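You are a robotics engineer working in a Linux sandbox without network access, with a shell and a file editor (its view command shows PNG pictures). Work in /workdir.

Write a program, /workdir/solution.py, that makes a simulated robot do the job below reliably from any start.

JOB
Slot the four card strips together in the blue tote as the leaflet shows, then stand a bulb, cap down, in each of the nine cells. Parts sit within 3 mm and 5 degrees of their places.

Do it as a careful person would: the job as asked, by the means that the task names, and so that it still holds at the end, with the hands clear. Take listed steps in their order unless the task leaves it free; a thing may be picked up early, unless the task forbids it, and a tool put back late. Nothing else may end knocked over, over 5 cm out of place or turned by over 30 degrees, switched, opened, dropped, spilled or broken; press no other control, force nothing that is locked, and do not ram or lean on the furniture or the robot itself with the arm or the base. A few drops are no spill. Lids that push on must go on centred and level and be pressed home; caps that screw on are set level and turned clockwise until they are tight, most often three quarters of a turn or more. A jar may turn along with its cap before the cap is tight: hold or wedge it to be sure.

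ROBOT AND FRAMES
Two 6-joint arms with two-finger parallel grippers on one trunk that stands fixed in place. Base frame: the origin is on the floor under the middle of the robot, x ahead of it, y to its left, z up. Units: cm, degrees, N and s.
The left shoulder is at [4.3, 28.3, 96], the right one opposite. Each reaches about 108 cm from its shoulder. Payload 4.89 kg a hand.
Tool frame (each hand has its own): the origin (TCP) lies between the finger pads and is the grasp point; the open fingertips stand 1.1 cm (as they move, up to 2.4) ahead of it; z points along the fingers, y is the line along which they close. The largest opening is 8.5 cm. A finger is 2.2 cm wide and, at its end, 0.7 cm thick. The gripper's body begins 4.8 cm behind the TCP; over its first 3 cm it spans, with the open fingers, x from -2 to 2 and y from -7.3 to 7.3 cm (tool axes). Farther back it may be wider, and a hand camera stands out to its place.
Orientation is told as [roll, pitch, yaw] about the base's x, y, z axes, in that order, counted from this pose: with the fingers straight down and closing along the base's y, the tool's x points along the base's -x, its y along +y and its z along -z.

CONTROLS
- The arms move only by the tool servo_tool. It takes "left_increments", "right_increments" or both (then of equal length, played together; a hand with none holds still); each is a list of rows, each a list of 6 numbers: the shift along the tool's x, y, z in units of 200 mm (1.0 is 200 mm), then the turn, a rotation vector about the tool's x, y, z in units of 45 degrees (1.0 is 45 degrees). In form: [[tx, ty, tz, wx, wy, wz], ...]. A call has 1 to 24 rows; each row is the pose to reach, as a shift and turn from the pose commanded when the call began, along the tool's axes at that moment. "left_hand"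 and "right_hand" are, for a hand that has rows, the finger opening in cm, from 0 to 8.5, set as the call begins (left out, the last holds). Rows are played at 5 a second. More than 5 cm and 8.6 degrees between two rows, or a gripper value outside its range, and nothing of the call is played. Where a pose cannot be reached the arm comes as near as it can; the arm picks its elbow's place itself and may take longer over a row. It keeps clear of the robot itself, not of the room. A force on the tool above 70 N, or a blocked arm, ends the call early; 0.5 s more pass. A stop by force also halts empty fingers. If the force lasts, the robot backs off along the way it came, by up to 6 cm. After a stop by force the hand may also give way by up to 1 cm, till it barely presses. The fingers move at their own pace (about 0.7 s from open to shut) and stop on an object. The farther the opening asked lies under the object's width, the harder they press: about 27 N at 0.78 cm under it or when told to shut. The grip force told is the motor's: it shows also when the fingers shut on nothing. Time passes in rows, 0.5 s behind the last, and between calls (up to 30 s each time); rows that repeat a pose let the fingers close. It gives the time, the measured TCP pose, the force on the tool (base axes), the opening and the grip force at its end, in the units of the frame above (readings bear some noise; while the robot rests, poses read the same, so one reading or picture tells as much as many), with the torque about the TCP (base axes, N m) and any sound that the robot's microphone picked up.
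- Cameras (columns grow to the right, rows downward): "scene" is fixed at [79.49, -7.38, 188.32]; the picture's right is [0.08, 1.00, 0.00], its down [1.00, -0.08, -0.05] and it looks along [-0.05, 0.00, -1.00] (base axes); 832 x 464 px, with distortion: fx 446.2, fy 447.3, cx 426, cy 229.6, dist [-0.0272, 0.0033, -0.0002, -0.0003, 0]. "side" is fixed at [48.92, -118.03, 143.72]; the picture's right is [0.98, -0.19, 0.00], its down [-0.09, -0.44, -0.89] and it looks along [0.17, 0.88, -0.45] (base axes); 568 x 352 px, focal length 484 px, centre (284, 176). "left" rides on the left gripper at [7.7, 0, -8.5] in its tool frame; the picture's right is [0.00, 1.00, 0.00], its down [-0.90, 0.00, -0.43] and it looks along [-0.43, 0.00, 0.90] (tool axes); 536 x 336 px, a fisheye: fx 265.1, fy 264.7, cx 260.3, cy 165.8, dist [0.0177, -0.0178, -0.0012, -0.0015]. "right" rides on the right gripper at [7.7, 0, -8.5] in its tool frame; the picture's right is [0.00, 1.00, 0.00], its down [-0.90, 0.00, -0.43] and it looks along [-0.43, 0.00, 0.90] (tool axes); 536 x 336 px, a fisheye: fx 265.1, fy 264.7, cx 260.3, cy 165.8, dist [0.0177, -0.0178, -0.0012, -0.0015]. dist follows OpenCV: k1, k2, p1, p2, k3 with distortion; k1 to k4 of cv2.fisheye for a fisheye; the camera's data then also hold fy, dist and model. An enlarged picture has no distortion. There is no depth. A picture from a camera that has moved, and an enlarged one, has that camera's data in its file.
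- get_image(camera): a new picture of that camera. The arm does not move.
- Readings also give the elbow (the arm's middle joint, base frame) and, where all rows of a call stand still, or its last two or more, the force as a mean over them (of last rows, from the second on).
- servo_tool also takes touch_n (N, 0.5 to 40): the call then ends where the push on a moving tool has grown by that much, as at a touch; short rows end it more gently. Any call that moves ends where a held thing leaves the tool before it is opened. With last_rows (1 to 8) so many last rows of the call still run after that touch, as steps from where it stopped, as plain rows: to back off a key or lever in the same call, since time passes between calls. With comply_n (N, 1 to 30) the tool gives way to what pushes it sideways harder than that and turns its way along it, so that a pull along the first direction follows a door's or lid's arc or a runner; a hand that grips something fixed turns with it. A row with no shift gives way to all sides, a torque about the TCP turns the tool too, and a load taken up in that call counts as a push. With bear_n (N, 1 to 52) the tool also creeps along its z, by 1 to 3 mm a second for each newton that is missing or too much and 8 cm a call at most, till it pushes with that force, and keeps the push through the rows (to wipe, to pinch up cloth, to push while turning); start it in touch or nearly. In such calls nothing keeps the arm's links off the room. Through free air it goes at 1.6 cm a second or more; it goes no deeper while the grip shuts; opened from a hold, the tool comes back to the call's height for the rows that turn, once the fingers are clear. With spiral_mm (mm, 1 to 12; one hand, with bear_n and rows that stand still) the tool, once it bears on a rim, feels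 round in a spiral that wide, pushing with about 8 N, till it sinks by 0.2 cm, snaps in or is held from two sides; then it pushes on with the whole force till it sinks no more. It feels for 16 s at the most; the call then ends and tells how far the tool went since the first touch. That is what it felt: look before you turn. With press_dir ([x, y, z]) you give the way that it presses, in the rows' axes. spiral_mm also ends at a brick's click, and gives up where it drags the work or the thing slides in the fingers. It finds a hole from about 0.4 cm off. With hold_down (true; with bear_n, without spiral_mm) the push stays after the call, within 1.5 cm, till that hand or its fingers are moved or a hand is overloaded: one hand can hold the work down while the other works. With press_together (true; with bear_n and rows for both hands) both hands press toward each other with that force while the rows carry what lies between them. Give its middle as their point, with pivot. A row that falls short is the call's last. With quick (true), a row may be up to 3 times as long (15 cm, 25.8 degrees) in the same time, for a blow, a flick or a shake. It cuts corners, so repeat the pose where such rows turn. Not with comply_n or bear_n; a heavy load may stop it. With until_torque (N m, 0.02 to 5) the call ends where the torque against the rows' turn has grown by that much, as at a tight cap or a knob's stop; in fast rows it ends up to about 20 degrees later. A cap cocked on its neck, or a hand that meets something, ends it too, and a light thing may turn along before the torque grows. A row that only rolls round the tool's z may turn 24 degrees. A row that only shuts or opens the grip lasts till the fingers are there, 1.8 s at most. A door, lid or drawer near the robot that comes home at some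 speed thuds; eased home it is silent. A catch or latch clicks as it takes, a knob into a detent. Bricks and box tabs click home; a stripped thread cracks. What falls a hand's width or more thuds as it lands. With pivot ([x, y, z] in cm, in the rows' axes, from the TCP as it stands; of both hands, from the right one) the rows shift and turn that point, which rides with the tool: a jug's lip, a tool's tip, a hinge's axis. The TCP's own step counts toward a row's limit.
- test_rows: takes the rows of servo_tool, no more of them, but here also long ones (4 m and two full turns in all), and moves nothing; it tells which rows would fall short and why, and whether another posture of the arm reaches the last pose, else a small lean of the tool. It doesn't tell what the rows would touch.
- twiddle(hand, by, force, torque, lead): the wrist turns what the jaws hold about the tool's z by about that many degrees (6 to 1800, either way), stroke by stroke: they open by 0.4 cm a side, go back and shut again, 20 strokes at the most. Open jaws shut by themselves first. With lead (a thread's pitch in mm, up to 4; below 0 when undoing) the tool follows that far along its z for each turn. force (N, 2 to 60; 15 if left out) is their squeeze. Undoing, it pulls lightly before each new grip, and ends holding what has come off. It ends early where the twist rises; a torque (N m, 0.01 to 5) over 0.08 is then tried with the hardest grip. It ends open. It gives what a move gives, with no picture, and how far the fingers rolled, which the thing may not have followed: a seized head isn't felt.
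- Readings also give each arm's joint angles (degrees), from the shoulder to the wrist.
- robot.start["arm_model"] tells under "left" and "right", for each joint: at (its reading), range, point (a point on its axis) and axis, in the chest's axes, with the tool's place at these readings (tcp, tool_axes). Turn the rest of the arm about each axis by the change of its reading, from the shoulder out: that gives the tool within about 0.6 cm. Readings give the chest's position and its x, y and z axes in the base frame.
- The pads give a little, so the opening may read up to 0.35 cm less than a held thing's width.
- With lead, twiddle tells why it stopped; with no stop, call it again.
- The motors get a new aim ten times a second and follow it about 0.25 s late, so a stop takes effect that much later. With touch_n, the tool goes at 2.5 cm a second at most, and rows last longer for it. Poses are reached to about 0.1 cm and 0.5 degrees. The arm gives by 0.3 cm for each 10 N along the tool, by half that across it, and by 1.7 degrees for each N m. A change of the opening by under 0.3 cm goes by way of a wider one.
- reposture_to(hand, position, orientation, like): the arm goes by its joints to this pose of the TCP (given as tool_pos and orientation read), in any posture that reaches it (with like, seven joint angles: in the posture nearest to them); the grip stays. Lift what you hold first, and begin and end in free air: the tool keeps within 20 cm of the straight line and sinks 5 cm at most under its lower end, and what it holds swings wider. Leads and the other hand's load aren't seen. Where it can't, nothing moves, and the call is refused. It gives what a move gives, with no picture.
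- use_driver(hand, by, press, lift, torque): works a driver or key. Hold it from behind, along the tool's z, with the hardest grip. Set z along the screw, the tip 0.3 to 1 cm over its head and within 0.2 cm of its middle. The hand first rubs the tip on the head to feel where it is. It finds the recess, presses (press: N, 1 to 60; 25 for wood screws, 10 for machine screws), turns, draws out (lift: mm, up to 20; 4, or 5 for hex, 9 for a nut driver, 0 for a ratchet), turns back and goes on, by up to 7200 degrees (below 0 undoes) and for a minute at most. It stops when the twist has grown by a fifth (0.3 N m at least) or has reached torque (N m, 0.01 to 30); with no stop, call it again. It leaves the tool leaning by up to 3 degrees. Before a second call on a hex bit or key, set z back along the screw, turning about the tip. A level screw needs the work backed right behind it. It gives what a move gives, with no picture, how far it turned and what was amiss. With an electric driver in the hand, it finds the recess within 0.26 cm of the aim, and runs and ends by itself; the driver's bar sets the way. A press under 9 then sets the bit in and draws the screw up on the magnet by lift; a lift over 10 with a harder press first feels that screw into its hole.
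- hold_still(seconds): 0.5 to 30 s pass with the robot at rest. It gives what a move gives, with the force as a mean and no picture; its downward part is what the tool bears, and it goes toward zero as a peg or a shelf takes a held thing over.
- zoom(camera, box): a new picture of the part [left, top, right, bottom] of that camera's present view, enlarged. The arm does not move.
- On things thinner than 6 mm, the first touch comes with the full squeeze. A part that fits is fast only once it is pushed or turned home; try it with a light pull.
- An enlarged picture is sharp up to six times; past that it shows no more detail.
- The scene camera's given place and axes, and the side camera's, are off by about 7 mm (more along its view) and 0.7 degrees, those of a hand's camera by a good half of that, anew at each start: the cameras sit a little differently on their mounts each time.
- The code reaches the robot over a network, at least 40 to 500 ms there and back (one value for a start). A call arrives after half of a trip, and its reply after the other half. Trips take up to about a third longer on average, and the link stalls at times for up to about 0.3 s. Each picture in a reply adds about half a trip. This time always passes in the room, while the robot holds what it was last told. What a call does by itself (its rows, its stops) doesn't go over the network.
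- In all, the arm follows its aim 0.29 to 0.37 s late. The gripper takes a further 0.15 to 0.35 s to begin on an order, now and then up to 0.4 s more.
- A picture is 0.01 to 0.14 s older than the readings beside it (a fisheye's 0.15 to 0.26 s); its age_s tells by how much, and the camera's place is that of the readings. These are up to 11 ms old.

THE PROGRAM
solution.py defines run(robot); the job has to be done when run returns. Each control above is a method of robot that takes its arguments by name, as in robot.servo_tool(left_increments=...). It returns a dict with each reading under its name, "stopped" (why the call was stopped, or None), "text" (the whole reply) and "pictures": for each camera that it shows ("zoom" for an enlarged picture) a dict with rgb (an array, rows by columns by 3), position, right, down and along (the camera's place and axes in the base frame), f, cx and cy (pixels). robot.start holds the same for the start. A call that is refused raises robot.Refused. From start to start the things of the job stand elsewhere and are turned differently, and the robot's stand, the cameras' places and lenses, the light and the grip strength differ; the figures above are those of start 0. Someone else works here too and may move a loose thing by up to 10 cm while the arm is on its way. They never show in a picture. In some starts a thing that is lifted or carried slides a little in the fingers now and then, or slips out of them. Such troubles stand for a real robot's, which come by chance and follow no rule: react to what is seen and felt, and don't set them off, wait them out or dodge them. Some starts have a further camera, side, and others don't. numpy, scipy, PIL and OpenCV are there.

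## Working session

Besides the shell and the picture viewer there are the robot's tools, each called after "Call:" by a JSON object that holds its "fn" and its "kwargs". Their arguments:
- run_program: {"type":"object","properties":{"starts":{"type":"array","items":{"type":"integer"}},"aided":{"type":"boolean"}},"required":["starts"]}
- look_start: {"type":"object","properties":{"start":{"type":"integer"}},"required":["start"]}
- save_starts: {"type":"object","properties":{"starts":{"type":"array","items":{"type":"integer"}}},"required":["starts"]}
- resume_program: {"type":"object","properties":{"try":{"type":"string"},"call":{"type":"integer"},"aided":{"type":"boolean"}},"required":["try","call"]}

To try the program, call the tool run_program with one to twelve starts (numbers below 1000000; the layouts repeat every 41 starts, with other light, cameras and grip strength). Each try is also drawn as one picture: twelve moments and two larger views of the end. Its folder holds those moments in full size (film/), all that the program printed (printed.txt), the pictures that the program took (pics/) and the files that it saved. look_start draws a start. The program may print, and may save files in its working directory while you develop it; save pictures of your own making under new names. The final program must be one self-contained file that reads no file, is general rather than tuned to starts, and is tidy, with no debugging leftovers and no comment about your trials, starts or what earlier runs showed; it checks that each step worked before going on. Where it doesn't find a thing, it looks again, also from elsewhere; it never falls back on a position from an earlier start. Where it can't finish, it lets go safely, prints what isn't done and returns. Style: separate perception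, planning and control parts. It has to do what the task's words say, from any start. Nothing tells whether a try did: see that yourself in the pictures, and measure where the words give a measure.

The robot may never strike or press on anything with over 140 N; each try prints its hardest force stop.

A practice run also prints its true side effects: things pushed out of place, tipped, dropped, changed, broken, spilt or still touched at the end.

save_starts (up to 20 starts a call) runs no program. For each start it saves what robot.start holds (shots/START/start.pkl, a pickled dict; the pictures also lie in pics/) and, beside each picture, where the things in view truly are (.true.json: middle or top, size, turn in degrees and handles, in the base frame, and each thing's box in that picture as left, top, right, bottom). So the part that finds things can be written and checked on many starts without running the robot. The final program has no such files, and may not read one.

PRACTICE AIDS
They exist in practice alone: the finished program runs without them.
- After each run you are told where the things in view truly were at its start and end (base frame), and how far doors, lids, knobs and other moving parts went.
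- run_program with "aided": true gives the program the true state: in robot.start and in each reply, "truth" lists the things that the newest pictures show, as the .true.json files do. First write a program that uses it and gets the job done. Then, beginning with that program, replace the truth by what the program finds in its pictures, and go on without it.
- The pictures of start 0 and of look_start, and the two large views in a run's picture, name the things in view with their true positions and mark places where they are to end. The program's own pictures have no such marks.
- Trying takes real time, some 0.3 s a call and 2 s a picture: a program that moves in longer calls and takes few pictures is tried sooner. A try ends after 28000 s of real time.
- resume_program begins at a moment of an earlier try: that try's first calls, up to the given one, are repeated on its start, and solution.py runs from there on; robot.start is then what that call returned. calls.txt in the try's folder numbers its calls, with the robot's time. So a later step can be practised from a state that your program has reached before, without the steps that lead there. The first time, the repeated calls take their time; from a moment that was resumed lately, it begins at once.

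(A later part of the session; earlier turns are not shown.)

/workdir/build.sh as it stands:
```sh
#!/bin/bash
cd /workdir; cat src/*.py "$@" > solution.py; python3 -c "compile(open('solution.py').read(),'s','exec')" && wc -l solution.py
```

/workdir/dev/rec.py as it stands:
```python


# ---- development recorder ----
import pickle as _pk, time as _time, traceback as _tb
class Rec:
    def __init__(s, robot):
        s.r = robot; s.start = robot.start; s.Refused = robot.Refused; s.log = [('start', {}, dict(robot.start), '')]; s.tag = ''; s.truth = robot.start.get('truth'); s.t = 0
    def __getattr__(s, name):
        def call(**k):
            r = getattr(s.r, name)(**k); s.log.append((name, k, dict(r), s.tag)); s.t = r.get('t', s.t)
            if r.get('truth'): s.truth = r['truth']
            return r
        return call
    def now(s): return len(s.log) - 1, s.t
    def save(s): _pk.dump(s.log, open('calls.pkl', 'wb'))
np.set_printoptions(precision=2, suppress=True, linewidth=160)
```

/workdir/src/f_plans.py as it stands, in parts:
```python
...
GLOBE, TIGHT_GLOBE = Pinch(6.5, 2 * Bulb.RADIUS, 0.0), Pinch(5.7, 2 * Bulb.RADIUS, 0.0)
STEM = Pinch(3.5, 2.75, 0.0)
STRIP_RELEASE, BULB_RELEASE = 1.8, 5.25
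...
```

Call:
{"fn": "run_program", "kwargs": {"starts": [39,40,36], "aided": true}}

```text
start 39: the program ran to its end; ended at 543 s after 227 calls; force stops 0; side effects: none; picture: runs/020_start39/film.png
truly, at the start (base frame, cm): divider tote middle [80.2, 0.7, 76.8], turned -102.0 degrees; white partition strip middle [75.8, 35.4, 78.1], turned -28.0 degrees; brown partition strip middle [73.4, 31.0, 78.1], turned -28.0 degrees; white partition strip middle [71.1, 26.6, 78.1], turned -28.0 degrees; brown partition strip middle [68.7, 22.1, 78.1], turned -28.0 degrees; pearl bulb middle [97.9, -39.0, 78.4], turned -145.0 degrees; pearl bulb middle [60.6, -32.8, 78.4], turned -135.0 degrees; pearl bulb middle [74.3, -31.7, 79.0], turned 72.0 degrees; pearl bulb middle [96.1, -23.6, 78.4], turned -170.0 degrees; pearl bulb middle [82.9, -52.8, 78.4], turned -89.0 degrees; pearl bulb middle [81.8, -31.5, 79.0], turned 176.0 degrees; pearl bulb middle [61.9, -20.4, 78.4], turned 66.0 degrees; pearl bulb middle [83.7, -15.8, 76.0], turned -140.0 degrees; pearl bulb middle [61.7, -43.9, 78.4], turned 57.0 degrees; bulb carrier middle [77.5, -30.5, 75.4], turned -90.0 degrees; strip holder middle [72.3, 28.8, 75.3], turned -118.0 degrees
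truly, at the end (base frame, cm): divider tote middle [80.2, 0.7, 76.8], turned -102.0 degrees; white partition strip middle [75.8, 35.4, 78.1], turned -28.0 degrees; brown partition strip middle [73.4, 31.0, 78.1], turned -28.0 degrees; white partition strip middle [71.1, 26.6, 78.1], turned -28.0 degrees; brown partition strip middle [68.7, 22.1, 78.1], turned -28.0 degrees; pearl bulb middle [87.5, -0.8, 78.8], turned -159.0 degrees; pearl bulb middle [60.6, -32.8, 78.4], turned -135.0 degrees; pearl bulb middle [74.3, -31.7, 79.0], turned 72.0 degrees; pearl bulb middle [89.1, 7.1, 78.8], turned -162.0 degrees; pearl bulb middle [82.9, -52.8, 78.4], turned -89.0 degrees; pearl bulb middle [81.8, -31.5, 79.0], turned 176.0 degrees; pearl bulb middle [61.9, -20.4, 78.4], turned 66.0 degrees; pearl bulb middle [83.7, -15.8, 76.0], turned -140.0 degrees; pearl bulb middle [61.7, -43.9, 78.4], turned 57.0 degrees
Done: four strips and nine bulbs are in the tote.
calls 227 t 543

start 40: the program ran to its end; ended at 570 s after 220 calls; force stops 0; side effects: none; picture: runs/020_start40/film.png
truly, at the start (base frame, cm): divider tote middle [75.0, 0.9, 76.8], turned -109.0 degrees; white partition strip middle [68.2, 38.0, 78.1], turned 2.0 degrees; brown partition strip middle [68.4, 33.0, 78.1], turned 2.0 degrees; white partition strip middle [68.7, 28.0, 78.1], turned 2.0 degrees; brown partition strip middle [68.9, 23.0, 78.1], turned 2.0 degrees; pearl bulb middle [76.2, -28.0, 79.0], turned -7.0 degrees; pearl bulb middle [55.8, -22.6, 78.4], turned -142.0 degrees; pearl bulb middle [66.2, -51.7, 78.4], turned 110.0 degrees; pearl bulb middle [55.3, -11.6, 78.4], turned 81.0 degrees; pearl bulb middle [94.9, -30.2, 78.4], turned 78.0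 degrees; pearl bulb middle [88.4, -20.2, 78.4], turned -141.0 degrees; pearl bulb middle [54.6, 3.0, 78.4], turned -10.0 degrees; pearl bulb middle [56.6, -32.6, 78.4], turned 77.0 degrees; pearl bulb middle [62.5, -43.7, 78.4], turned 117.0 degrees; bulb carrier middle [72.5, -30.5, 75.4], turned -90.0 degrees; strip holder middle [68.5, 30.5, 75.3], turned -88.0 degrees
truly, at the end (base frame, cm): divider tote middle [75.0, 0.9, 76.8], turned -109.0 degrees; white partition strip middle [68.2, 38.0, 78.1], turned 2.0 degrees; brown partition strip middle [68.4, 33.0, 78.1], turned 2.0 degrees; white partition strip middle [68.7, 28.0, 78.1], turned 2.0 degrees; brown partition strip middle [68.9, 23.0, 78.1], turned 2.0 degrees; pearl bulb middle [76.2, -28.0, 79.0], turned -7.0 degrees; pearl bulb middle [55.8, -22.6, 78.4], turned -142.0 degrees; pearl bulb middle [66.2, -51.7, 78.4], turned 110.0 degrees; pearl bulb middle [55.3, -11.6, 78.4], turned 81.0 degrees; pearl bulb middle [84.7, 6.0, 78.8], turned 102.0 degrees; pearl bulb middle [82.1, -1.6, 78.8], turned -137.0 degrees; pearl bulb middle [54.6, 3.0, 78.4], turned -10.0 degrees; pearl bulb middle [56.6, -32.6, 78.4], turned 77.0 degrees; pearl bulb middle [62.5, -43.7, 78.4], turned 117.0 degrees
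Done: four strips and nine bulbs are in the tote.
calls 220 t 570

start 36: the program ran to its end; ended at 779 s after 277 calls; force stops 0; side effects: none; picture: runs/020_start36/film.png
truly, at the start (base frame, cm): divider tote middle [74.4, 5.1, 76.8], turned -85.0 degrees; white partition strip middle [76.2, 40.0, 78.1], turned -32.0 degrees; brown partition strip middle [73.5, 35.8, 78.1], turned -32.0 degrees; white partition strip middle [70.9, 31.5, 78.1], turned -32.0 degrees; brown partition strip middle [68.2, 27.3, 78.1], turned -32.0 degrees; pearl bulb middle [57.2, 11.9, 78.4], turned -12.0 degrees; pearl bulb middle [88.9, -26.3, 76.0], turned -90.0 degrees; pearl bulb middle [56.6, -12.0, 78.4], turned 17.0 degrees; pearl bulb middle [81.9, -44.4, 78.4], turned 3.0 degrees; pearl bulb middle [89.0, -17.7, 76.0], turned 50.0 degrees; pearl bulb middle [76.2, -25.0, 79.0], turned -165.0 degrees; pearl bulb middle [70.6, -12.7, 78.4], turned 170.0 degrees; pearl bulb middle [55.4, -3.5, 78.4], turned 1.0 degrees; pearl bulb middle [56.2, -33.5, 76.0], turned 100.0 degrees; bulb carrier middle [72.5, -25.5, 75.4], turned -90.0 degrees; strip holder middle [72.2, 33.7, 75.3], turned -122.0 degrees
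truly, at the end (base frame, cm): divider tote middle [74.4, 5.1, 76.8], turned -85.0 degrees; white partition strip middle [76.2, 40.0, 78.1], turned -32.0 degrees; brown partition strip middle [73.5, 35.8, 78.1], turned -32.0 degrees; white partition strip middle [70.9, 31.5, 78.1], turned -32.0 degrees; brown partition strip middle [68.2, 27.3, 78.1], turned -32.0 degrees; pearl bulb middle [57.2, 11.9, 78.4], turned -12.0 degrees; pearl bulb middle [81.8, 5.7, 78.8], turned 169.0 degrees; pearl bulb middle [56.6, -12.0, 78.4], turned 17.0 degrees; pearl bulb middle [81.9, -44.4, 78.4], turned 3.0 degrees; pearl bulb middle [81.1, 13.7, 78.8], turned 58.0 degrees; pearl bulb middle [76.2, -25.0, 79.0], turned -165.0 degrees; pearl bulb middle [70.6, -12.7, 78.4], turned 170.0 degrees; pearl bulb middle [55.4, -3.5, 78.4], turned 1.0 degrees; pearl bulb middle [56.2, -33.5, 76.0], turned 100.0 degrees
Setback: the thing to be taken is no longer in its place.
Done: four strips and nine bulbs are in the tote.
calls 277 t 779
```

```bash
cd /workdir; for s in 39 36; do grep -E "TAKE|seized|held|there|SETBACK|PUT|check" runs/020_start$s/log.txt | grep -v slow | sed -E 's/true yaw [-0-9.]+ //; s/ +/ /g' | cut -c1-160 | head -$([ $s = 39 ] && echo 28 || echo 60); echo; done
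```

```text
 21 47.9 TAKE right Bulb [ 96.02 -23.67 80.35] yaw 0.0 tilt 0.0 err [-0.08 -0.07 -0.02] tilt 0 [-0.57 -0.98 0.53] tool tilt 65 lean 65 open 6.5
 25 87.6 fit still_there Globe 0.90 [ 0.12 0.16 -0.03 0. -0. 0. ]
 25 87.6 there True Bulb [ 96.14 -23.51 80.32] yaw 0.0 tilt 0.0 err [ 0.04 0.09 -0.05] tilt 0
 28 93.2 seized 4.85
 35 108.2 held 0.86 [0.16 0.01 0.07 0.18 1.38 0. ] Bulb [ 70.02 -54.06 82.03] yaw -18.3 tilt 76.6 err [-0.06 0.03 -0.03] tilt 78
 35 108.2 check NoneType None off [ 0.12 -0.05 -0.02 0.1 1.38 0.07] tray moved [0. 0. 0.]
 42 121.4 fit still_there Globe 0.92 [0.07 0.03 0. 0. 0. 0. ]
 42 121.4 there True Bulb [ 70.07 -53.97 76.41] yaw -18.6 tilt 78.0 err [-0. 0.01 0. ] tilt 79
 42 121.4 PUT bulb 0
 42 121.4 TAKE right Bulb [ 70.07 -53.97 76.41] yaw -18.6 tilt 78.0 err [-0. 0.01 0. ] tilt 79 [ 1.67 0. -4.1 ] tool tilt 2 lean 80 open 3.5
 45 125.3 fit still_there Globe 0.75 [-0.05 0.03 -0. 0. 0. 0. ]
 45 125.3 there True Bulb [ 70.02 -53.94 76.41] yaw -18.6 tilt 78.0 err [-0.05 0.04 -0. ] tilt 79
 48 131.2 seized 2.77
 54 137.2 held 0.86 [ 0.07 0.09 0.02 -0.11 0.14 -0. ] Bulb [ 70.05 -53.99 81.95] yaw -18.9 tilt 77.9 err [-0.03 0.1 0.04] tilt 79
 54 137.2 check NoneType None off [ 0.05 0.03 -0.03 -0.11 0.14 -0.06] tray moved [0. 0. 0.]
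 61 154.3 fit still_there Globe 0.75 [-0.03 -0.03 0. -0. -0. -0. ]
 61 154.3 there True Bulb [ 69.97 -54.03 76.41] yaw -18.6 tilt 78.0 err [-0. 0.05 0.01] tilt 78
 61 154.3 PUT bulb 0
 68 168.2 TAKE right Bulb [ 69.95 -54.01 76.37] yaw -108.7 tilt 79.4 err [-0.02 0.07 0.01] tilt 78 [ 0. 1.97 -3.55] tool tilt 1 lean 80 open 3.5
 71 175.6 fit still_there Globe 0.75 [ 0.04 -0.03 0.01 -0. 0. -0. ]
 71 175.6 there True Bulb [ 69.98 -54.04 76.38] yaw -108.7 tilt 79.4 err [0.02 0.04 0.02] tilt 78
 74 181.1 seized 3.04
 82 193.7 held 0.90 [ 0.02 -0.04 0.04 -0.19 0.86 -0. ] Bulb [ 69.92 -53.96 82. ] yaw -17.9 tilt 77.2 err [-0.06 0.12 0.06] tilt 77
 82 193.7 check NoneType None off [ 0.07 0.01 0.11 -0.22 0.84 0.16] tray moved [0. 0. 0.]
 89 210.5 fit still_there Globe 0.75 [ 0.05 0.03 -0.01 -0. 0. -0. ]
 89 210.5 there True Bulb [ 70.05 -53.97 76.4 ] yaw -18.6 tilt 78.0 err [-0.02 0.11 -0.01] tilt 78
 89 210.5 PUT bulb 0
 96 225.4 TAKE right Bulb [ 70.05 -53.95 76.49] yaw -109.0 tilt 76.2 err [-0.04 0.12 0.02] tilt 78 [0.15 0.4 1.17] tool tilt 58 lean 20 open 6.5

 24 85.1 TAKE right Bulb [ 91.02 -17.59 76.38] yaw 91.0 tilt 79.4 err [0.08 0.07 0.02] tilt 78 [0. 1.23 0.22] tool tilt 1 lean 80 open 6.5
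 28 117.8 fit still_there Globe 0.75 [ 0.03 -0.03 0. 0. 0. 0. ]
 28 117.8 there True Bulb [ 91.05 -17.63 76.38] yaw 91.0 tilt 79.4 err [0.11 0.04 0.02] tilt 78
 31 124.3 seized 4.87
 41 149.9 held 0.92 [-0.1 0.18 -0.24 -0.34 -1.76 0. ] Bulb [ 70.23 -47.99 82.1 ] yaw -153.9 tilt 76.2 err [ 0.03 -0.02 0.03] tilt 77
 41 149.9 check NoneType None off [-0.23 0.09 -0.17 -0.55 -1.8 -0.14] tray moved [0. 0. 0.]
 48 167.1 fit still_there Globe 0.73 [-0.02 -0.09 -0.01 -0. -0. 0. ]
 48 167.1 there True Bulb [ 69.98 -48.09 76.4 ] yaw -153.4 tilt 78.0 err [ 0.1 -0.03 -0.01] tilt 78
 48 167.1 PUT bulb 0
 55 182.3 TAKE right Bulb [ 69.99 -48.08 76.44] yaw -64.0 tilt 76.1 err [ 0.11 -0.03 -0.03] tilt 78 [ 0. 1.67 -4.1 ] tool tilt 4 lean 80 open 3.5
 58 189.8 fit still_there Globe 0.75 [ 0.04 0.02 -0.02 -0. 0. -0. ]
 58 189.8 there True Bulb [ 70.03 -48.06 76.42] yaw -64.0 tilt 76.1 err [ 0.15 -0.02 -0.06] tilt 78
 61 195.5 seized 2.78
 68 206.4 held 0.91 [ 0. -0.14 0.06 1.42 -1.97 -0.01] Bulb [ 69.88 -48.21 81.88] yaw 26.6 tilt 80.3 err [0.09 0.01 0.05] tilt 81
 68 206.4 check NoneType None off [-0.07 -0.13 0.19 1.48 -2.32 0.07] tray moved [0. 0. 0.]
 75 224.8 fit still_there Globe 0.75 [ 0.02 0.08 -0.03 0. -0. 0. ]
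 75 224.8 there True Bulb [ 70.02 -47.92 76.38] yaw 26.6 tilt 78.0 err [ 0.15 0.05 -0.02] tilt 78
 75 224.8 PUT bulb 0
 82 238.6 TAKE right Bulb [ 70.04 -47.92 76.44] yaw -63.6 tilt 76.7 err [ 0.16 0.04 -0.02] tilt 78 [ 0. 1.97 -3.55] tool tilt 3 lean 80 open 3.5
 85 245.9 fit still_there Globe 0.75 [ 0. 0.01 -0.03 0. -0. -0. ]
 85 245.9 there True Bulb [ 70.04 -47.9 76.41] yaw -63.6 tilt 76.7 err [ 0.16 0.05 -0.05] tilt 78
 88 251.9 seized 2.95
 95 262.1 held 0.83 [ 0.01 0. 0.06 -0.71 -2. 0. ] Bulb [ 70. -48.06 81.95] yaw 25.8 tilt 80.2 err [0.04 0.1 0.01] tilt 80
 95 262.1 check NoneType None off [ 0.03 -0.05 0.03 -0.45 -2.16 -0.16] tray moved [0. 0. 0.]
102 279.9 fit still_there Globe 0.75 [ 0.03 -0. -0.02 -0. -0. 0. ]
102 279.9 there True Bulb [ 70.03 -48. 76.39] yaw 26.6 tilt 78.0 err [ 0.06 0.06 -0.02] tilt 78
102 279.9 PUT bulb 0
109 295.7 TAKE right Bulb [ 70.03 -47.98 76.39] yaw -66.6 tilt 76.2 err [ 0.08 0.01 -0.08] tilt 78 [0. 0.43 1.17] tool tilt 56 lean 20 open 6.5
112 302.8 fit still_there Globe 0.79 [ 0.01 -0.01 -0.01 -0. -0. -0. ]
112 302.8 there True Bulb [ 70.04 -47.98 76.38] yaw -66.6 tilt 76.2 err [ 0.09 0. -0.09] tilt 78
115 308.4 seized 4.84
123 327.0 held 0.98 [-0.01 0.07 0.08 -0.37 2.13 0. ] Bulb [81.06 13.45 89.77] yaw 38.1 tilt 2.2 err [ 0.01 -0. -0. ] tilt 2
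123 327.0 fit check_load Tote 0.93 [ 0.01 0. -0. 0. 0. -0. ]
123 327.0 check Tote (1, -1) off [-0.26 -0.17 0.02 -0.36 2.15 0.11] tray moved [-0. 0.01 -0. ]
130 346.1 fit still_there Globe 0.85 [ 0.05 0.01 -0. 0. -0. 0. ]
130 346.1 there True Bulb [81.2 13.75 80.75] yaw 38.0 tilt 0.0 err [ 0.1 0.05 -0.02] tilt 0
130 346.1 PUT bulb 1
136 381.5 TAKE right Bulb [ 90.94 -26.43 76.41] yaw 85.8 tilt 76.5 err [ 0.13 0.02 -0.05] tilt 78 [0. 1.23 0.22] tool tilt 4 lean 80 open 6.5
139 409.4 fit still_there Globe 0.00 [0. 0. 0. 0. 0. 0.]
139 409.4 there False Bulb [ 90.94 -26.43 76.41] yaw 85.8 tilt 76.5 err [-9.77 3.12 -1.35] tilt 117
139 409.4 SETBACK in take the thing to be taken is no longer in its place
158 478.7 TAKE right Bulb [ 99.21 -31.08 76.46] yaw 9.6 tilt 116.5 err [0.08 0.06 0.03] tilt 117 [-0.21 1.21 0.22] tool tilt 38 lean 80 open 6.5
161 507.3 fit still_there Globe 0.79 [-0.01 0.06 -0.05 0. -0. 0. ]
161 507.3 there True Bulb [ 99.2 -31.02 76.4 ] yaw 9.6 tilt 116.5 err [ 0.08 0.12 -0.02] tilt 117
164 513.4 seized 4.83
173 535.0 held 0.90 [ 0.05 -0.1 -0.03 0.5 -0.4 0. ] Bulb [ 70.11 -47.99 81.93] yaw 27.4 tilt 78.5 err [ 0.13 -0.01 0.04] tilt 78
173 535.0 check NoneType None off [ 0.04 -0.03 -0.09 0.19 -0.53 0.15] tray moved [0. 0. 0.]
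180 552.1 fit still_there Globe 0.79 [ 0.19 -0.08 -0.02 0. -0. -0. ]
180 552.1 there True Bulb [ 70.19 -48.08 76.39] yaw 26.6 tilt 78.0 err [ 0.21 -0.02 -0.02] tilt 79
180 552.1 PUT bulb 1
187 566.3 TAKE right Bulb [ 70.14 -48.04 76.42] yaw -62.9 tilt 79.3 err [0.16 0.04 0.05] tilt 79 [ 0. 1.67 -4.1 ] tool tilt 1 lean 80 open 3.5
190 573.9 fit still_there Globe 0.75 [ 0.03 -0.03 -0.01 0. -0. -0. ]
190 573.9 there True Bulb [ 70.16 -48.08 76.41] yaw -62.9 tilt 79.3 err [0.19 0. 0.04] tilt 79
193 580.2 seized 2.6
200 591.8 held 0.88 [ 0.02 -0.09 0.09 0.29 0.02 0. ] Bulb [ 69.9 -48.06 81.9 ] yaw 28.9 tilt 78.2 err [ 0.11 0.02 -0. ] tilt 78
200 591.8 check NoneType None off [-0.03 -0.01 0.12 0.57 -0.24 0.47] tray moved [0. 0. 0.]
207 610.0 fit still_there Globe 0.75 [-0.09 0. -0.02 0. -0. -0. ]
207 610.0 there True Bulb [ 69.91 -48. 76.39] yaw 26.6 tilt 78.0 err [ 0.13 -0.03 -0.02] tilt 78
207 610.0 PUT bulb 1
214 624.4 TAKE right Bulb [ 69.92 -47.98 76.45] yaw -64.1 tilt 76.3 err [ 0.14 -0.04 -0.01] tilt 78 [ 0. 1.97 -3.55] tool tilt 4 lean 80 open 3.5
```

```bash
cd /workdir; sed -i 's/STEM = Pinch(3.5, 2.75, 0.0)/STEM = Pinch(3.5, 2.85, 0.0)/' src/f_plans.py; ./build.sh dev/rec.py dev/trace.py; rm -f runs/008_*/calls.pkl.bak; df -h /workdir | tail -1; du -sh runs
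```

```text
2585 solution.py
/dev/vda        252G  6.5G   75G   8% /
4.0G	runs
```

Call:
{"fn": "run_program", "kwargs": {"starts": [82,83,84,85,86,87,88,89,90,91,92,93], "aided": true}}

```text
start 82: the program ran to its end; ended at 774 s after 314 calls; force stops 0; side effects: none; picture: runs/021_start82/film.png
truly, at the start (base frame, cm): divider tote middle [78.7, 1.2, 76.8], turned 180.0 degrees; white partition strip middle [71.4, 39.6, 78.1], turned 28.0 degrees; brown partition strip middle [73.8, 35.2, 78.1], turned 28.0 degrees; white partition strip middle [76.2, 30.8, 78.1], turned 28.0 degrees; brown partition strip middle [78.5, 26.4, 78.1], turned 28.0 degrees; pearl bulb middle [91.9, -15.3, 78.4], turned -171.0 degrees; pearl bulb middle [93.8, -24.3, 78.4], turned -66.0 degrees; pearl bulb middle [77.4, -33.5, 79.0], turned 4.0 degrees; pearl bulb middle [61.0, -0.6, 78.4], turned 65.0 degrees; pearl bulb middle [61.5, -30.8, 78.4], turned -115.0 degrees; pearl bulb middle [94.8, -35.6, 78.4], turned 14.0 degrees; pearl bulb middle [69.5, -17.5, 79.0], turned 132.0 degrees; pearl bulb middle [60.6, -15.8, 78.4], turned 110.0 degrees; pearl bulb middle [80.7, -42.5, 78.4], turned -2.0 degrees; bulb carrier middle [77.5, -25.5, 75.4], turned -90.0 degrees; strip holder middle [75.0, 33.0, 75.3], turned -62.0 degrees
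truly, at the end (base frame, cm): divider tote middle [79.0, 1.1, 76.8], turned 180.0 degrees; white partition strip middle [79.0, -2.5, 77.7], turned 0.0 degrees; brown partition strip middle [83.1, 1.2, 77.7], turned 90.0 degrees; white partition strip middle [79.1, 4.8, 77.7], turned 0.0 degrees; brown partition strip middle [75.1, 1.2, 77.7], turned 90.0 degrees; pearl bulb middle [87.1, 8.5, 78.8], turned -164.0 degrees; pearl bulb middle [87.1, 1.0, 78.8], turned 66.0 degrees; pearl bulb middle [79.0, 1.2, 78.8], turned 86.0 degrees; pearl bulb middle [71.1, 8.5, 78.8], turned 117.0 degrees; pearl bulb middle [71.1, -6.2, 78.8], turned -162.0 degrees; pearl bulb middle [79.0, 8.6, 78.8], turned 137.0 degrees; pearl bulb middle [79.0, -6.2, 78.8], turned -175.0 degrees; pearl bulb middle [71.0, 1.2, 78.8], turned 72.0 degrees; pearl bulb middle [87.0, -6.3, 78.8], turned -54.0 degrees
Done: four strips and nine bulbs are in the tote.
calls 314 t 774

start 83: the program ran to its end; ended at 735 s after 315 calls; force stops 0; side effects: none; picture: runs/021_start83/film.png
truly, at the start (base frame, cm): divider tote middle [75.6, 7.3, 76.8], turned -11.0 degrees; white partition strip middle [75.7, 42.4, 78.1], turned 11.0 degrees; brown partition strip middle [76.7, 37.5, 78.1], turned 11.0 degrees; white partition strip middle [77.6, 32.6, 78.1], turned 11.0 degrees; brown partition strip middle [78.6, 27.7, 78.1], turned 11.0 degrees; pearl bulb middle [100.3, -19.1, 78.4], turned 73.0 degrees; pearl bulb middle [61.4, -32.7, 78.4], turned 119.0 degrees; pearl bulb middle [72.9, -41.9, 78.4], turned -52.0 degrees; pearl bulb middle [61.3, -24.4, 78.4], turned 52.0 degrees; pearl bulb middle [88.9, -11.6, 78.4], turned 93.0 degrees; pearl bulb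 middle [104.0, -29.4, 78.4], turned 69.0 degrees; pearl bulb middle [82.4, -43.8, 78.4], turned -80.0 degrees; pearl bulb middle [61.2, -12.7, 78.4], turned 20.0 degrees; pearl bulb middle [93.3, -41.5, 78.4], turned 159.0 degrees; strip holder middle [77.1, 35.1, 75.3], turned -79.0 degrees; bulb carrier middle [77.5, -25.5, 75.4], turned -90.0 degrees
truly, at the end (base frame, cm): divider tote middle [75.6, 7.1, 76.8], turned -13.0 degrees; white partition strip middle [74.9, 3.5, 77.7], turned -12.0 degrees; brown partition strip middle [79.6, 6.3, 77.7], turned -103.0 degrees; white partition strip middle [76.5, 10.7, 77.7], turned -13.0 degrees; brown partition strip middle [71.7, 8.0, 77.7], turned 77.0 degrees; pearl bulb middle [77.2, 14.4, 78.8], turned 98.0 degrees; pearl bulb middle [66.2, 1.6, 78.8], turned -155.0 degrees; pearl bulb middle [75.7, 7.1, 78.8], turned 53.0 degrees; pearl bulb middle [74.1, 0.0, 78.8], turned 143.0 degrees; pearl bulb middle [83.4, 5.5, 78.8], turned 102.0 degrees; pearl bulb middle [85.0, 12.5, 78.8], turned 128.0 degrees; pearl bulb middle [81.9, -1.8, 78.8], turned -144.0 degrees; pearl bulb middle [67.9, 8.8, 78.8], turned -99.0 degrees; pearl bulb middle [69.5, 16.1, 78.8], turned -90.0 degrees
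Done: four strips and nine bulbs are in the tote.
calls 315 t 735

start 84: the program ran to its end; ended at 752 s after 340 calls; force stops 0; side effects: none; picture: runs/021_start84/film.png
truly, at the start (base frame, cm): divider tote middle [79.6, 4.8, 76.8], turned -14.0 degrees; white partition strip middle [83.4, 43.9, 78.1], turned -17.0 degrees; brown partition strip middle [81.9, 39.1, 78.1], turned -17.0 degrees; white partition strip middle [80.5, 34.3, 78.1], turned -17.0 degrees; brown partition strip middle [79.1, 29.5, 78.1], turned -17.0 degrees; pearl bulb middle [91.7, -47.3, 78.4], turned 9.0 degrees; pearl bulb middle [98.4, -19.3, 78.4], turned -56.0 degrees; pearl bulb middle [110.7, -27.2, 78.4], turned -86.0 degrees; pearl bulb middle [85.9, -15.7, 79.0], turned 90.0 degrees; pearl bulb middle [82.5, -25.5, 79.0], turned 58.0 degrees; pearl bulb middle [73.4, -44.9, 78.4], turned -22.0 degrees; pearl bulb middle [65.6, -31.0, 78.4], turned 60.0 degrees; pearl bulb middle [67.3, -20.2, 76.0], turned 96.0 degrees; pearl bulb middle [83.6, -44.1, 78.4], turned 45.0 degrees; bulb carrier middle [82.5, -25.5, 75.4], turned -90.0 degrees; strip holder middle [81.2, 36.7, 75.3], turned -107.0 degrees
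truly, at the end (base frame, cm): divider tote middle [79.9, 4.7, 76.8], turned -14.0 degrees; white partition strip middle [79.0, 1.1, 77.7], turned -14.0 degrees; brown partition strip middle [83.9, 3.8, 77.7], turned -104.0 degrees; white partition strip middle [80.8, 8.3, 77.7], turned -14.0 degrees; brown partition strip middle [76.1, 5.6, 77.7], turned -104.0 degrees; pearl bulb middle [81.8, 11.9, 78.8], turned 126.0 degrees; pearl bulb middle [87.7, 2.9, 78.8], turned 2.0 degrees; pearl bulb middle [85.8, -4.4, 78.8], turned 13.0 degrees; pearl bulb middle [73.9, 13.8, 78.8], turned -56.0 degrees; pearl bulb middle [79.9, 4.6, 78.8], turned 82.0 degrees; pearl bulb middle [72.2, 6.5, 78.8], turned -164.0 degrees; pearl bulb middle [70.4, -0.7, 78.8], turned 87.0 degrees; pearl bulb middle [89.5, 9.9, 78.8], turned -14.0 degrees; pearl bulb middle [78.2, -2.4, 78.8], turned -16.0 degrees
Done: four strips and nine bulbs are in the tote.
calls 340 t 752

start 85: the program ran to its end; ended at 846 s after 347 calls; force stops 0; side effects: none; picture: runs/021_start85/film.png
truly, at the start (base frame, cm): divider tote middle [73.3, 1.1, 76.8], turned 94.0 degrees; white partition strip middle [74.2, 34.7, 78.1], turned 14.0 degrees; brown partition strip middle [75.4, 29.8, 78.1], turned 14.0 degrees; white partition strip middle [76.6, 24.9, 78.1], turned 14.0 degrees; brown partition strip middle [77.8, 20.1, 78.1], turned 14.0 degrees; pearl bulb middle [90.8, -14.7, 78.4], turned -5.0 degrees; pearl bulb middle [78.2, -24.8, 79.0], turned 5.0 degrees; pearl bulb middle [86.6, -25.9, 79.0], turned 133.0 degrees; pearl bulb middle [93.0, -47.2, 78.4], turned 113.0 degrees; pearl bulb middle [95.0, 0.9, 78.4], turned -144.0 degrees; pearl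 bulb middle [99.7, -35.3, 78.4], turned -71.0 degrees; pearl bulb middle [67.1, -17.3, 78.4], turned 14.0 degrees; pearl bulb middle [66.7, -31.4, 78.4], turned 126.0 degrees; pearl bulb middle [72.2, -46.3, 76.0], turned 6.0 degrees; strip holder middle [76.0, 27.4, 75.3], turned -76.0 degrees; bulb carrier middle [82.5, -30.5, 75.4], turned -90.0 degrees
truly, at the end (base frame, cm): divider tote middle [73.5, 1.3, 76.8], turned 94.0 degrees; white partition strip middle [77.2, 1.6, 77.7], turned -86.0 degrees; brown partition strip middle [73.8, -2.7, 77.7], turned 4.0 degrees; white partition strip middle [69.8, 1.1, 77.7], turned -86.0 degrees; brown partition strip middle [73.2, 5.3, 77.7], turned 4.0 degrees; pearl bulb middle [81.6, -6.2, 78.8], turned -39.0 degrees; pearl bulb middle [74.1, -6.6, 78.8], turned 151.0 degrees; pearl bulb middle [65.5, 8.7, 78.8], turned 175.0 degrees; pearl bulb middle [73.5, 1.3, 78.8], turned 155.0 degrees; pearl bulb middle [80.8, 1.8, 78.8], turned 171.0 degrees; pearl bulb middle [72.9, 9.3, 78.8], turned 12.0 degrees; pearl bulb middle [66.1, 0.8, 78.8], turned 135.0 degrees; pearl bulb middle [66.8, -7.3, 78.8], turned -17.0 degrees; pearl bulb middle [80.2, 9.8, 78.8], turned 89.0 degrees
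Done: four strips and nine bulbs are in the tote.
calls 347 t 846

start 86: the program ran to its end; ended at 782 s after 323 calls; force stops 0; side effects: none; picture: runs/021_start86/film.png
truly, at the start (base frame, cm): divider tote middle [79.6, 15.3, 76.8], turned 0.0 degrees; white partition strip middle [80.6, 53.0, 78.1], turned 13.0 degrees; brown partition strip middle [81.7, 48.2, 78.1], turned 13.0 degrees; white partition strip middle [82.8, 43.3, 78.1], turned 13.0 degrees; brown partition strip middle [83.9, 38.4, 78.1], turned 13.0 degrees; pearl bulb middle [88.3, -2.6, 78.4], turned 99.0 degrees; pearl bulb middle [85.5, -15.5, 79.0], turned -53.0 degrees; pearl bulb middle [97.7, -23.3, 78.4], turned 110.0 degrees; pearl bulb middle [77.5, -7.5, 79.0], turned 21.0 degrees; pearl bulb middle [77.5, -15.5, 79.0], turned 58.0 degrees; pearl bulb middle [79.9, -36.5, 78.4], turned 175.0 degrees; pearl bulb middle [61.4, -8.8, 78.4], turned -146.0 degrees; pearl bulb middle [74.7, -28.7, 78.4], turned 18.0 degrees; pearl bulb middle [60.0, -26.3, 78.4], turned 90.0 degrees; bulb carrier middle [77.5, -15.5, 75.4], turned -90.0 degrees
truly, at the end (base frame, cm): divider tote middle [79.9, 15.3, 76.8], turned 0.0 degrees; white partition strip middle [79.9, 11.7, 77.7], turned 0.0 degrees; brown partition strip middle [83.9, 15.4, 77.7], turned -90.0 degrees; white partition strip middle [79.8, 19.1, 77.7], turned 0.0 degrees; brown partition strip middle [75.9, 15.3, 77.7], turned -90.0 degrees; pearl bulb middle [87.9, 22.8, 78.8], turned 112.0 degrees; pearl bulb middle [80.0, 22.7, 78.8], turned -36.0 degrees; pearl bulb middle [87.9, 15.4, 78.8], turned -132.0 degrees; pearl bulb middle [87.8, 7.9, 78.8], turned 18.0 degrees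; pearl bulb middle [79.9, 15.3, 78.8], turned 25.0 degrees; pearl bulb middle [71.8, 22.7, 78.8], turned -48.0 degrees; pearl bulb middle [71.9, 15.2, 78.8], turned -77.0 degrees; pearl bulb middle [79.9, 7.9, 78.8], turned -39.0 degrees; pearl bulb middle [71.9, 8.0, 78.8], turned 118.0 degrees
Done: four strips and nine bulbs are in the tote.
calls 323 t 781

start 87: the program ran to its end; ended at 861 s after 372 calls; force stops 0; side effects: none; picture: runs/021_start87/film.png
truly, at the start (base frame, cm): divider tote middle [74.7, -4.8, 76.8], turned -90.0 degrees; white partition strip middle [66.6, 28.7, 78.1], turned 11.0 degrees; brown partition strip middle [67.5, 23.8, 78.1], turned 11.0 degrees; white partition strip middle [68.5, 18.9, 78.1], turned 11.0 degrees; brown partition strip middle [69.4, 14.0, 78.1], turned 11.0 degrees; pearl bulb middle [93.3, -33.3, 78.4], turned 116.0 degrees; pearl bulb middle [75.9, -34.4, 79.0], turned 115.0 degrees; pearl bulb middle [75.9, -43.9, 79.0], turned -39.0 degrees; pearl bulb middle [56.1, -6.9, 78.4], turned 29.0 degrees; pearl bulb middle [86.4, -54.1, 78.4], turned -139.0 degrees; pearl bulb middle [55.6, -40.9, 78.4], turned 50.0 degrees; pearl bulb middle [80.0, -22.8, 78.4], turned 8.0 degrees; pearl bulb middle [57.8, -19.4, 78.4], turned 101.0 degrees; pearl bulb middle [57.1, -56.3, 78.4], turned 140.0 degrees; bulb carrier middle [72.5, -35.5, 75.4], turned -90.0 degrees; strip holder middle [68.0, 21.3, 75.3], turned -79.0 degrees
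truly, at the end (base frame, cm): divider tote middle [74.8, -4.8, 76.8], turned -90.0 degrees; white partition strip middle [78.6, -4.8, 77.7], turned -90.0 degrees; brown partition strip middle [74.9, -8.8, 77.7], turned 0.0 degrees; white partition strip middle [71.2, -4.8, 77.7], turned -90.0 degrees; brown partition strip middle [74.9, -0.8, 77.7], turned 0.0 degrees; pearl bulb middle [82.2, 3.1, 78.8], turned 134.0 degrees; pearl bulb middle [82.3, -12.8, 78.8], turned 72.0 degrees; pearl bulb middle [74.8, -4.9, 78.8], turned 53.0 degrees; pearl bulb middle [67.3, 3.2, 78.8], turned 68.0 degrees; pearl bulb middle [82.1, -4.8, 78.8], turned 178.0 degrees; pearl bulb middle [67.5, -12.9, 78.8], turned 177.0 degrees; pearl bulb middle [74.8, 3.1, 78.8], turned 136.0 degrees; pearl bulb middle [74.8, -12.7, 78.8], turned 68.0 degrees; pearl bulb middle [67.5, -4.9, 78.8], turned -83.0 degrees
Setback: the fingers did not get hold.
Done: four strips and nine bulbs are in the tote.
calls 372 t 861

start 88: the program ran to its end; ended at 821 s after 372 calls; force stops 0; side effects: none; picture: runs/021_start88/film.png
truly, at the start (base frame, cm): divider tote middle [79.0, -4.6, 76.8], turned -7.0 degrees; white partition strip middle [87.9, 30.2, 78.1], turned -11.0 degrees; brown partition strip middle [86.9, 25.3, 78.1], turned -11.0 degrees; white partition strip middle [86.0, 20.4, 78.1], turned -11.0 degrees; brown partition strip middle [85.0, 15.5, 78.1], turned -11.0 degrees; pearl bulb middle [87.0, -28.7, 79.0], turned -35.0 degrees; pearl bulb middle [99.2, -36.0, 78.4], turned 107.0 degrees; pearl bulb middle [84.4, -52.3, 78.4], turned -64.0 degrees; pearl bulb middle [65.6, -27.5, 78.4], turned -5.0 degrees; pearl bulb middle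 [96.5, -53.8, 78.4], turned 131.0 degrees; pearl bulb middle [83.8, -38.5, 79.0], turned -82.0 degrees; pearl bulb middle [65.4, -34.7, 78.4], turned -89.0 degrees; pearl bulb middle [77.4, -30.7, 79.0], turned -59.0 degrees; pearl bulb middle [64.6, -44.8, 78.4], turned 13.0 degrees; strip holder middle [86.5, 22.8, 75.3], turned -101.0 degrees; bulb carrier middle [82.5, -35.5, 75.4], turned -90.0 degrees
truly, at the end (base frame, cm): divider tote middle [79.1, -4.5, 76.8], turned -7.0 degrees; white partition strip middle [78.7, -8.2, 77.7], turned -7.0 degrees; brown partition strip middle [83.0, -4.9, 77.7], turned -97.0 degrees; white partition strip middle [79.6, -0.8, 77.7], turned -7.0 degrees; brown partition strip middle [75.1, -4.0, 77.7], turned -97.0 degrees; pearl bulb middle [70.3, -10.8, 78.8], turned -118.0 degrees; pearl bulb middle [88.0, 1.9, 78.8], turned -173.0 degrees; pearl bulb middle [80.1, 2.9, 78.8], turned 95.0 degrees; pearl bulb middle [72.1, 3.9, 78.8], turned 66.0 degrees; pearl bulb middle [87.1, -5.5, 78.8], turned 153.0 degrees; pearl bulb middle [86.3, -12.7, 78.8], turned -36.0 degrees; pearl bulb middle [78.3, -11.7, 78.8], turned 112.0 degrees; pearl bulb middle [79.2, -4.6, 78.8], turned -118.0 degrees; pearl bulb middle [71.3, -3.5, 78.8], turned -122.0 degrees
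Setback: the thing to be taken is no longer in its place.
Done: four strips and nine bulbs are in the tote.
calls 372 t 821

start 89: the program ran to its end; ended at 845 s after 344 calls; force stops 0; side effects: none; picture: runs/021_start89/film.png
truly, at the start (base frame, cm): divider tote middle [78.6, 10.7, 76.8], turned -163.0 degrees; white partition strip middle [77.8, 46.1, 78.1], turned 2.0 degrees; brown partition strip middle [78.0, 41.1, 78.1], turned 2.0 degrees; white partition strip middle [78.2, 36.1, 78.1], turned 2.0 degrees; brown partition strip middle [78.4, 31.1, 78.1], turned 2.0 degrees; pearl bulb middle [93.3, -20.7, 78.4], turned 55.0 degrees; pearl bulb middle [102.0, -25.8, 78.4], turned -24.0 degrees; pearl bulb middle [86.4, -4.4, 76.0], turned 9.0 degrees; pearl bulb middle [77.5, -12.5, 79.0], turned 21.0 degrees; pearl bulb middle [79.8, -37.8, 78.4], turned 86.0 degrees; pearl bulb middle [77.5, -28.5, 79.0], turned 95.0 degrees; pearl bulb middle [60.7, -10.3, 78.4], turned -34.0 degrees; pearl bulb middle [62.6, -18.1, 78.4], turned -170.0 degrees; pearl bulb middle [60.9, -27.7, 78.4], turned 7.0 degrees; bulb carrier middle [77.5, -20.5, 75.4], turned -90.0 degrees; strip holder middle [78.1, 38.6, 75.3], turned -88.0 degrees
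truly, at the end (base frame, cm): divider tote middle [78.7, 10.7, 76.8], turned -163.0 degrees; white partition strip middle [79.8, 7.1, 77.7], turned 17.0 degrees; brown partition strip middle [82.6, 11.9, 77.7], turned -73.0 degrees; white partition strip middle [77.6, 14.2, 77.7], turned 17.0 degrees; brown partition strip middle [74.9, 9.5, 77.7], turned -73.0 degrees; pearl bulb middle [86.3, 13.1, 78.8], turned -166.0 degrees; pearl bulb middle [84.1, 20.2, 78.8], turned 89.0 degrees; pearl bulb middle [73.2, 1.3, 78.8], turned 3.0 degrees; pearl bulb middle [88.6, 6.0, 78.8], turned 82.0 degrees; pearl bulb middle [76.5, 17.8, 78.8], turned -109.0 degrees; pearl bulb middle [78.8, 10.6, 78.8], turned 44.0 degrees; pearl bulb middle [81.0, 3.7, 78.8], turned -113.0 degrees; pearl bulb middle [68.9, 15.3, 78.8], turned 86.0 degrees; pearl bulb middle [71.1, 8.3, 78.8], turned 77.0 degrees
Done: four strips and nine bulbs are in the tote.
calls 344 t 845

start 90: the program ran to its end; ended at 1042 s after 407 calls; force stops 0; side effects: none; picture: runs/021_start90/film.png
truly, at the start (base frame, cm): divider tote middle [67.5, 0.6, 76.8], turned 96.0 degrees; white partition strip middle [67.2, 38.5, 78.1], turned -10.0 degrees; brown partition strip middle [66.3, 33.5, 78.1], turned -10.0 degrees; white partition strip middle [65.4, 28.6, 78.1], turned -10.0 degrees; brown partition strip middle [64.6, 23.7, 78.1], turned -10.0 degrees; pearl bulb middle [58.8, -28.6, 78.4], turned -103.0 degrees; pearl bulb middle [92.4, -28.6, 78.4], turned -116.0 degrees; pearl bulb middle [85.8, -49.0, 78.4], turned 164.0 degrees; pearl bulb middle [67.6, -26.9, 79.0], turned -21.0 degrees; pearl bulb middle [58.2, -51.0, 78.4], turned 21.0 degrees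; pearl bulb middle [75.5, -35.0, 79.0], turned -173.0 degrees; pearl bulb middle [67.8, -48.3, 78.4], turned 169.0 degrees; pearl bulb middle [91.3, -37.3, 78.4], turned 99.0 degrees; pearl bulb middle [67.9, -37.5, 79.0], turned 52.0 degrees; bulb carrier middle [72.5, -30.5, 75.4], turned -90.0 degrees; strip holder middle [65.9, 31.1, 75.3], turned -100.0 degrees
truly, at the end (base frame, cm): divider tote middle [67.7, 0.5, 76.8], turned 96.0 degrees; white partition strip middle [71.4, 0.9, 77.7], turned -84.0 degrees; brown partition strip middle [68.2, -3.5, 77.7], turned 6.0 degrees; white partition strip middle [64.1, 0.1, 77.7], turned -84.0 degrees; brown partition strip middle [67.3, 4.5, 77.7], turned 6.0 degrees; pearl bulb middle [60.4, -0.3, 78.8], turned -130.0 degrees; pearl bulb middle [74.2, 9.3, 78.8], turned -77.0 degrees; pearl bulb middle [66.9, 8.5, 78.8], turned -152.0 degrees; pearl bulb middle [67.7, 0.5, 78.8], turned 42.0 degrees; pearl bulb middle [61.2, -8.3, 78.8], turned 70.0 degrees; pearl bulb middle [76.0, -6.6, 78.8], turned 150.0 degrees; pearl bulb middle [68.6, -7.4, 78.8], turned -47.0 degrees; pearl bulb middle [75.0, 1.3, 78.8], turned 148.0 degrees; pearl bulb middle [59.6, 7.6, 78.8], turned 21.0 degrees
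Setback: the left hand lost what it held.
Setback: the thing to be taken is no longer in its place.
Done: four strips and nine bulbs are in the tote.
calls 407 t 1042

start 91: the program ran to its end; ended at 739 s after 309 calls; force stops 0; side effects: none; picture: runs/021_start91/film.png
truly, at the start (base frame, cm): divider tote middle [66.7, 2.5, 76.8], turned -1.0 degrees; white partition strip middle [72.4, 39.6, 78.1], turned -5.0 degrees; brown partition strip middle [72.0, 34.6, 78.1], turned -5.0 degrees; white partition strip middle [71.6, 29.6, 78.1], turned -5.0 degrees; brown partition strip middle [71.2, 24.7, 78.1], turned -5.0 degrees; pearl bulb middle [75.5, -22.5, 79.0], turned -90.0 degrees; pearl bulb middle [50.9, -23.2, 78.4], turned 13.0 degrees; pearl bulb middle [83.8, -42.3, 78.4], turned -85.0 degrees; pearl bulb middle [65.0, -20.3, 79.0], turned -178.0 degrees; pearl bulb middle [70.7, -31.0, 79.0], turned -63.0 degrees; pearl bulb middle [72.8, -45.5, 78.4], turned -99.0 degrees; pearl bulb middle [58.3, -13.4, 78.4], turned -90.0 degrees; pearl bulb middle [76.8, -14.7, 78.4], turned 24.0 degrees; pearl bulb middle [50.0, -42.5, 78.4], turned 107.0 degrees; strip holder middle [71.8, 32.1, 75.3], turned -95.0 degrees; bulb carrier middle [67.5, -30.5, 75.4], turned -90.0 degrees
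truly, at the end (base frame, cm): divider tote middle [66.9, 2.6, 76.8], turned -1.0 degrees; white partition strip middle [66.9, -1.1, 77.7], turned -1.0 degrees; brown partition strip middle [70.9, 2.5, 77.7], turned -91.0 degrees; white partition strip middle [67.1, 6.3, 77.7], turned -1.0 degrees; brown partition strip middle [63.0, 2.6, 77.7], turned -91.0 degrees; pearl bulb middle [67.1, 10.0, 78.8], turned 12.0 degrees; pearl bulb middle [58.9, 2.8, 78.8], turned -5.0 degrees; pearl bulb middle [75.1, 9.8, 78.8], turned 42.0 degrees; pearl bulb middle [59.1, 10.1, 78.8], turned 128.0 degrees; pearl bulb middle [67.0, 2.5, 78.8], turned -11.0 degrees; pearl bulb middle [74.8, -5.0, 78.8], turned -53.0 degrees; pearl bulb middle [66.8, -4.8, 78.8], turned -17.0 degrees; pearl bulb middle [74.9, 2.5, 78.8], turned 15.0 degrees; pearl bulb middle [58.8, -4.7, 78.8], turned 158.0 degrees
Done: four strips and nine bulbs are in the tote.
calls 309 t 738

start 92: the program ran to its end; ended at 1165 s after 419 calls; force stops 0; side effects: none; picture: runs/021_start92/film.png
truly, at the start (base frame, cm): divider tote middle [81.9, 6.8, 76.8], turned -20.0 degrees; white partition strip middle [77.6, 42.2, 78.1], turned -11.0 degrees; brown partition strip middle [76.6, 37.3, 78.1], turned -11.0 degrees; white partition strip middle [75.7, 32.4, 78.1], turned -11.0 degrees; brown partition strip middle [74.8, 27.4, 78.1], turned -11.0 degrees; pearl bulb middle [82.7, -45.5, 78.4], turned -95.0 degrees; pearl bulb middle [98.8, -20.0, 76.0], turned -89.0 degrees; pearl bulb middle [65.0, -28.4, 78.4], turned 11.0 degrees; pearl bulb middle [74.6, -13.5, 76.3], turned 56.0 degrees; pearl bulb middle [87.0, -28.3, 79.0], turned 58.0 degrees; pearl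 bulb middle [93.1, -43.6, 78.4], turned -15.0 degrees; pearl bulb middle [69.6, -43.5, 78.4], turned -153.0 degrees; pearl bulb middle [78.8, -25.5, 79.0], turned -72.0 degrees; pearl bulb middle [111.6, -21.8, 78.4], turned -49.0 degrees; bulb carrier middle [82.5, -25.5, 75.4], turned -90.0 degrees; strip holder middle [76.2, 34.8, 75.3], turned -101.0 degrees
truly, at the end (base frame, cm): divider tote middle [82.2, 6.5, 76.8], turned -19.0 degrees; white partition strip middle [81.0, 3.0, 77.7], turned -19.0 degrees; brown partition strip middle [86.0, 5.2, 77.7], turned -109.0 degrees; white partition strip middle [83.4, 10.0, 77.7], turned -19.0 degrees; brown partition strip middle [78.5, 7.8, 77.7], turned -109.0 degrees; pearl bulb middle [77.1, 16.2, 78.8], turned 99.0 degrees; pearl bulb middle [72.3, 2.1, 78.8], turned -76.0 degrees; pearl bulb middle [74.7, 9.0, 78.8], turned -157.0 degrees; pearl bulb middle [92.3, 10.7, 78.8], turned -31.0 degrees; pearl bulb middle [84.8, 13.4, 78.8], turned -165.0 degrees; pearl bulb middle [89.8, 3.9, 78.8], turned 98.0 degrees; pearl bulb middle [87.3, -3.1, 78.8], turned -20.0 degrees; pearl bulb middle [82.2, 6.4, 78.8], turned 51.0 degrees; pearl bulb middle [79.8, -0.5, 78.8], turned -40.0 degrees
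Setback: there is no way to put the held thing.
Setback: the strip can be neither put in nor passed on.
Done: four strips and nine bulbs are in the tote.
calls 419 t 1165

start 93: the program ran to its end; ended at 1140 s after 428 calls; force stops 0; side effects: none; picture: runs/021_start93/film.png
truly, at the start (base frame, cm): divider tote middle [77.4, 2.8, 76.8], turned -95.0 degrees; white partition strip middle [71.6, 36.5, 78.1], turned 3.0 degrees; brown partition strip middle [71.9, 31.6, 78.1], turned 3.0 degrees; white partition strip middle [72.1, 26.6, 78.1], turned 3.0 degrees; brown partition strip middle [72.4, 21.6, 78.1], turned 3.0 degrees; pearl bulb middle [88.1, -15.5, 76.0], turned -4.0 degrees; pearl bulb middle [60.3, -20.5, 78.4], turned -86.0 degrees; pearl bulb middle [87.7, -33.1, 79.0], turned -39.0 degrees; pearl bulb middle [77.5, -22.5, 79.0], turned 21.0 degrees; pearl bulb middle [59.4, -29.9, 78.4], turned -170.0 degrees; pearl bulb middle [60.8, -45.2, 78.4], turned -109.0 degrees; pearl bulb middle [84.1, -46.1, 78.4], turned -25.0 degrees; pearl bulb middle [70.5, -45.3, 78.4], turned -155.0 degrees; pearl bulb middle [103.3, -32.0, 78.4], turned -8.0 degrees; bulb carrier middle [77.5, -30.5, 75.4], turned -90.0 degrees; strip holder middle [72.0, 29.1, 75.3], turned -87.0 degrees
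truly, at the end (base frame, cm): divider tote middle [77.7, 2.5, 76.8], turned -94.0 degrees; white partition strip middle [81.4, 2.2, 77.7], turned -94.0 degrees; brown partition strip middle [77.3, -1.5, 77.7], turned -4.0 degrees; white partition strip middle [74.0, 2.7, 77.7], turned -94.0 degrees; brown partition strip middle [78.0, 6.5, 77.7], turned -4.0 degrees; pearl bulb middle [69.7, -4.9, 78.8], turned -135.0 degrees; pearl bulb middle [70.9, 11.0, 78.8], turned -129.0 degrees; pearl bulb middle [85.5, 9.9, 78.8], turned 75.0 degrees; pearl bulb middle [84.4, -6.1, 78.8], turned -100.0 degrees; pearl bulb middle [70.3, 3.1, 78.8], turned 83.0 degrees; pearl bulb middle [77.0, -5.5, 78.8], turned 28.0 degrees; pearl bulb middle [85.0, 1.9, 78.8], turned 18.0 degrees; pearl bulb middle [77.6, 2.4, 78.8], turned -9.0 degrees; pearl bulb middle [78.2, 10.5, 78.8], turned -55.0 degrees
Setback: the thing to be taken is no longer in its place.
Setback: the right arm stopped: stopped in row 13 (right hand): the arm was blocked (forearm on something outside); the commanded pose is now the measured one.
Done: four strips and nine bulbs are in the tote.
calls 428 t 1140
```

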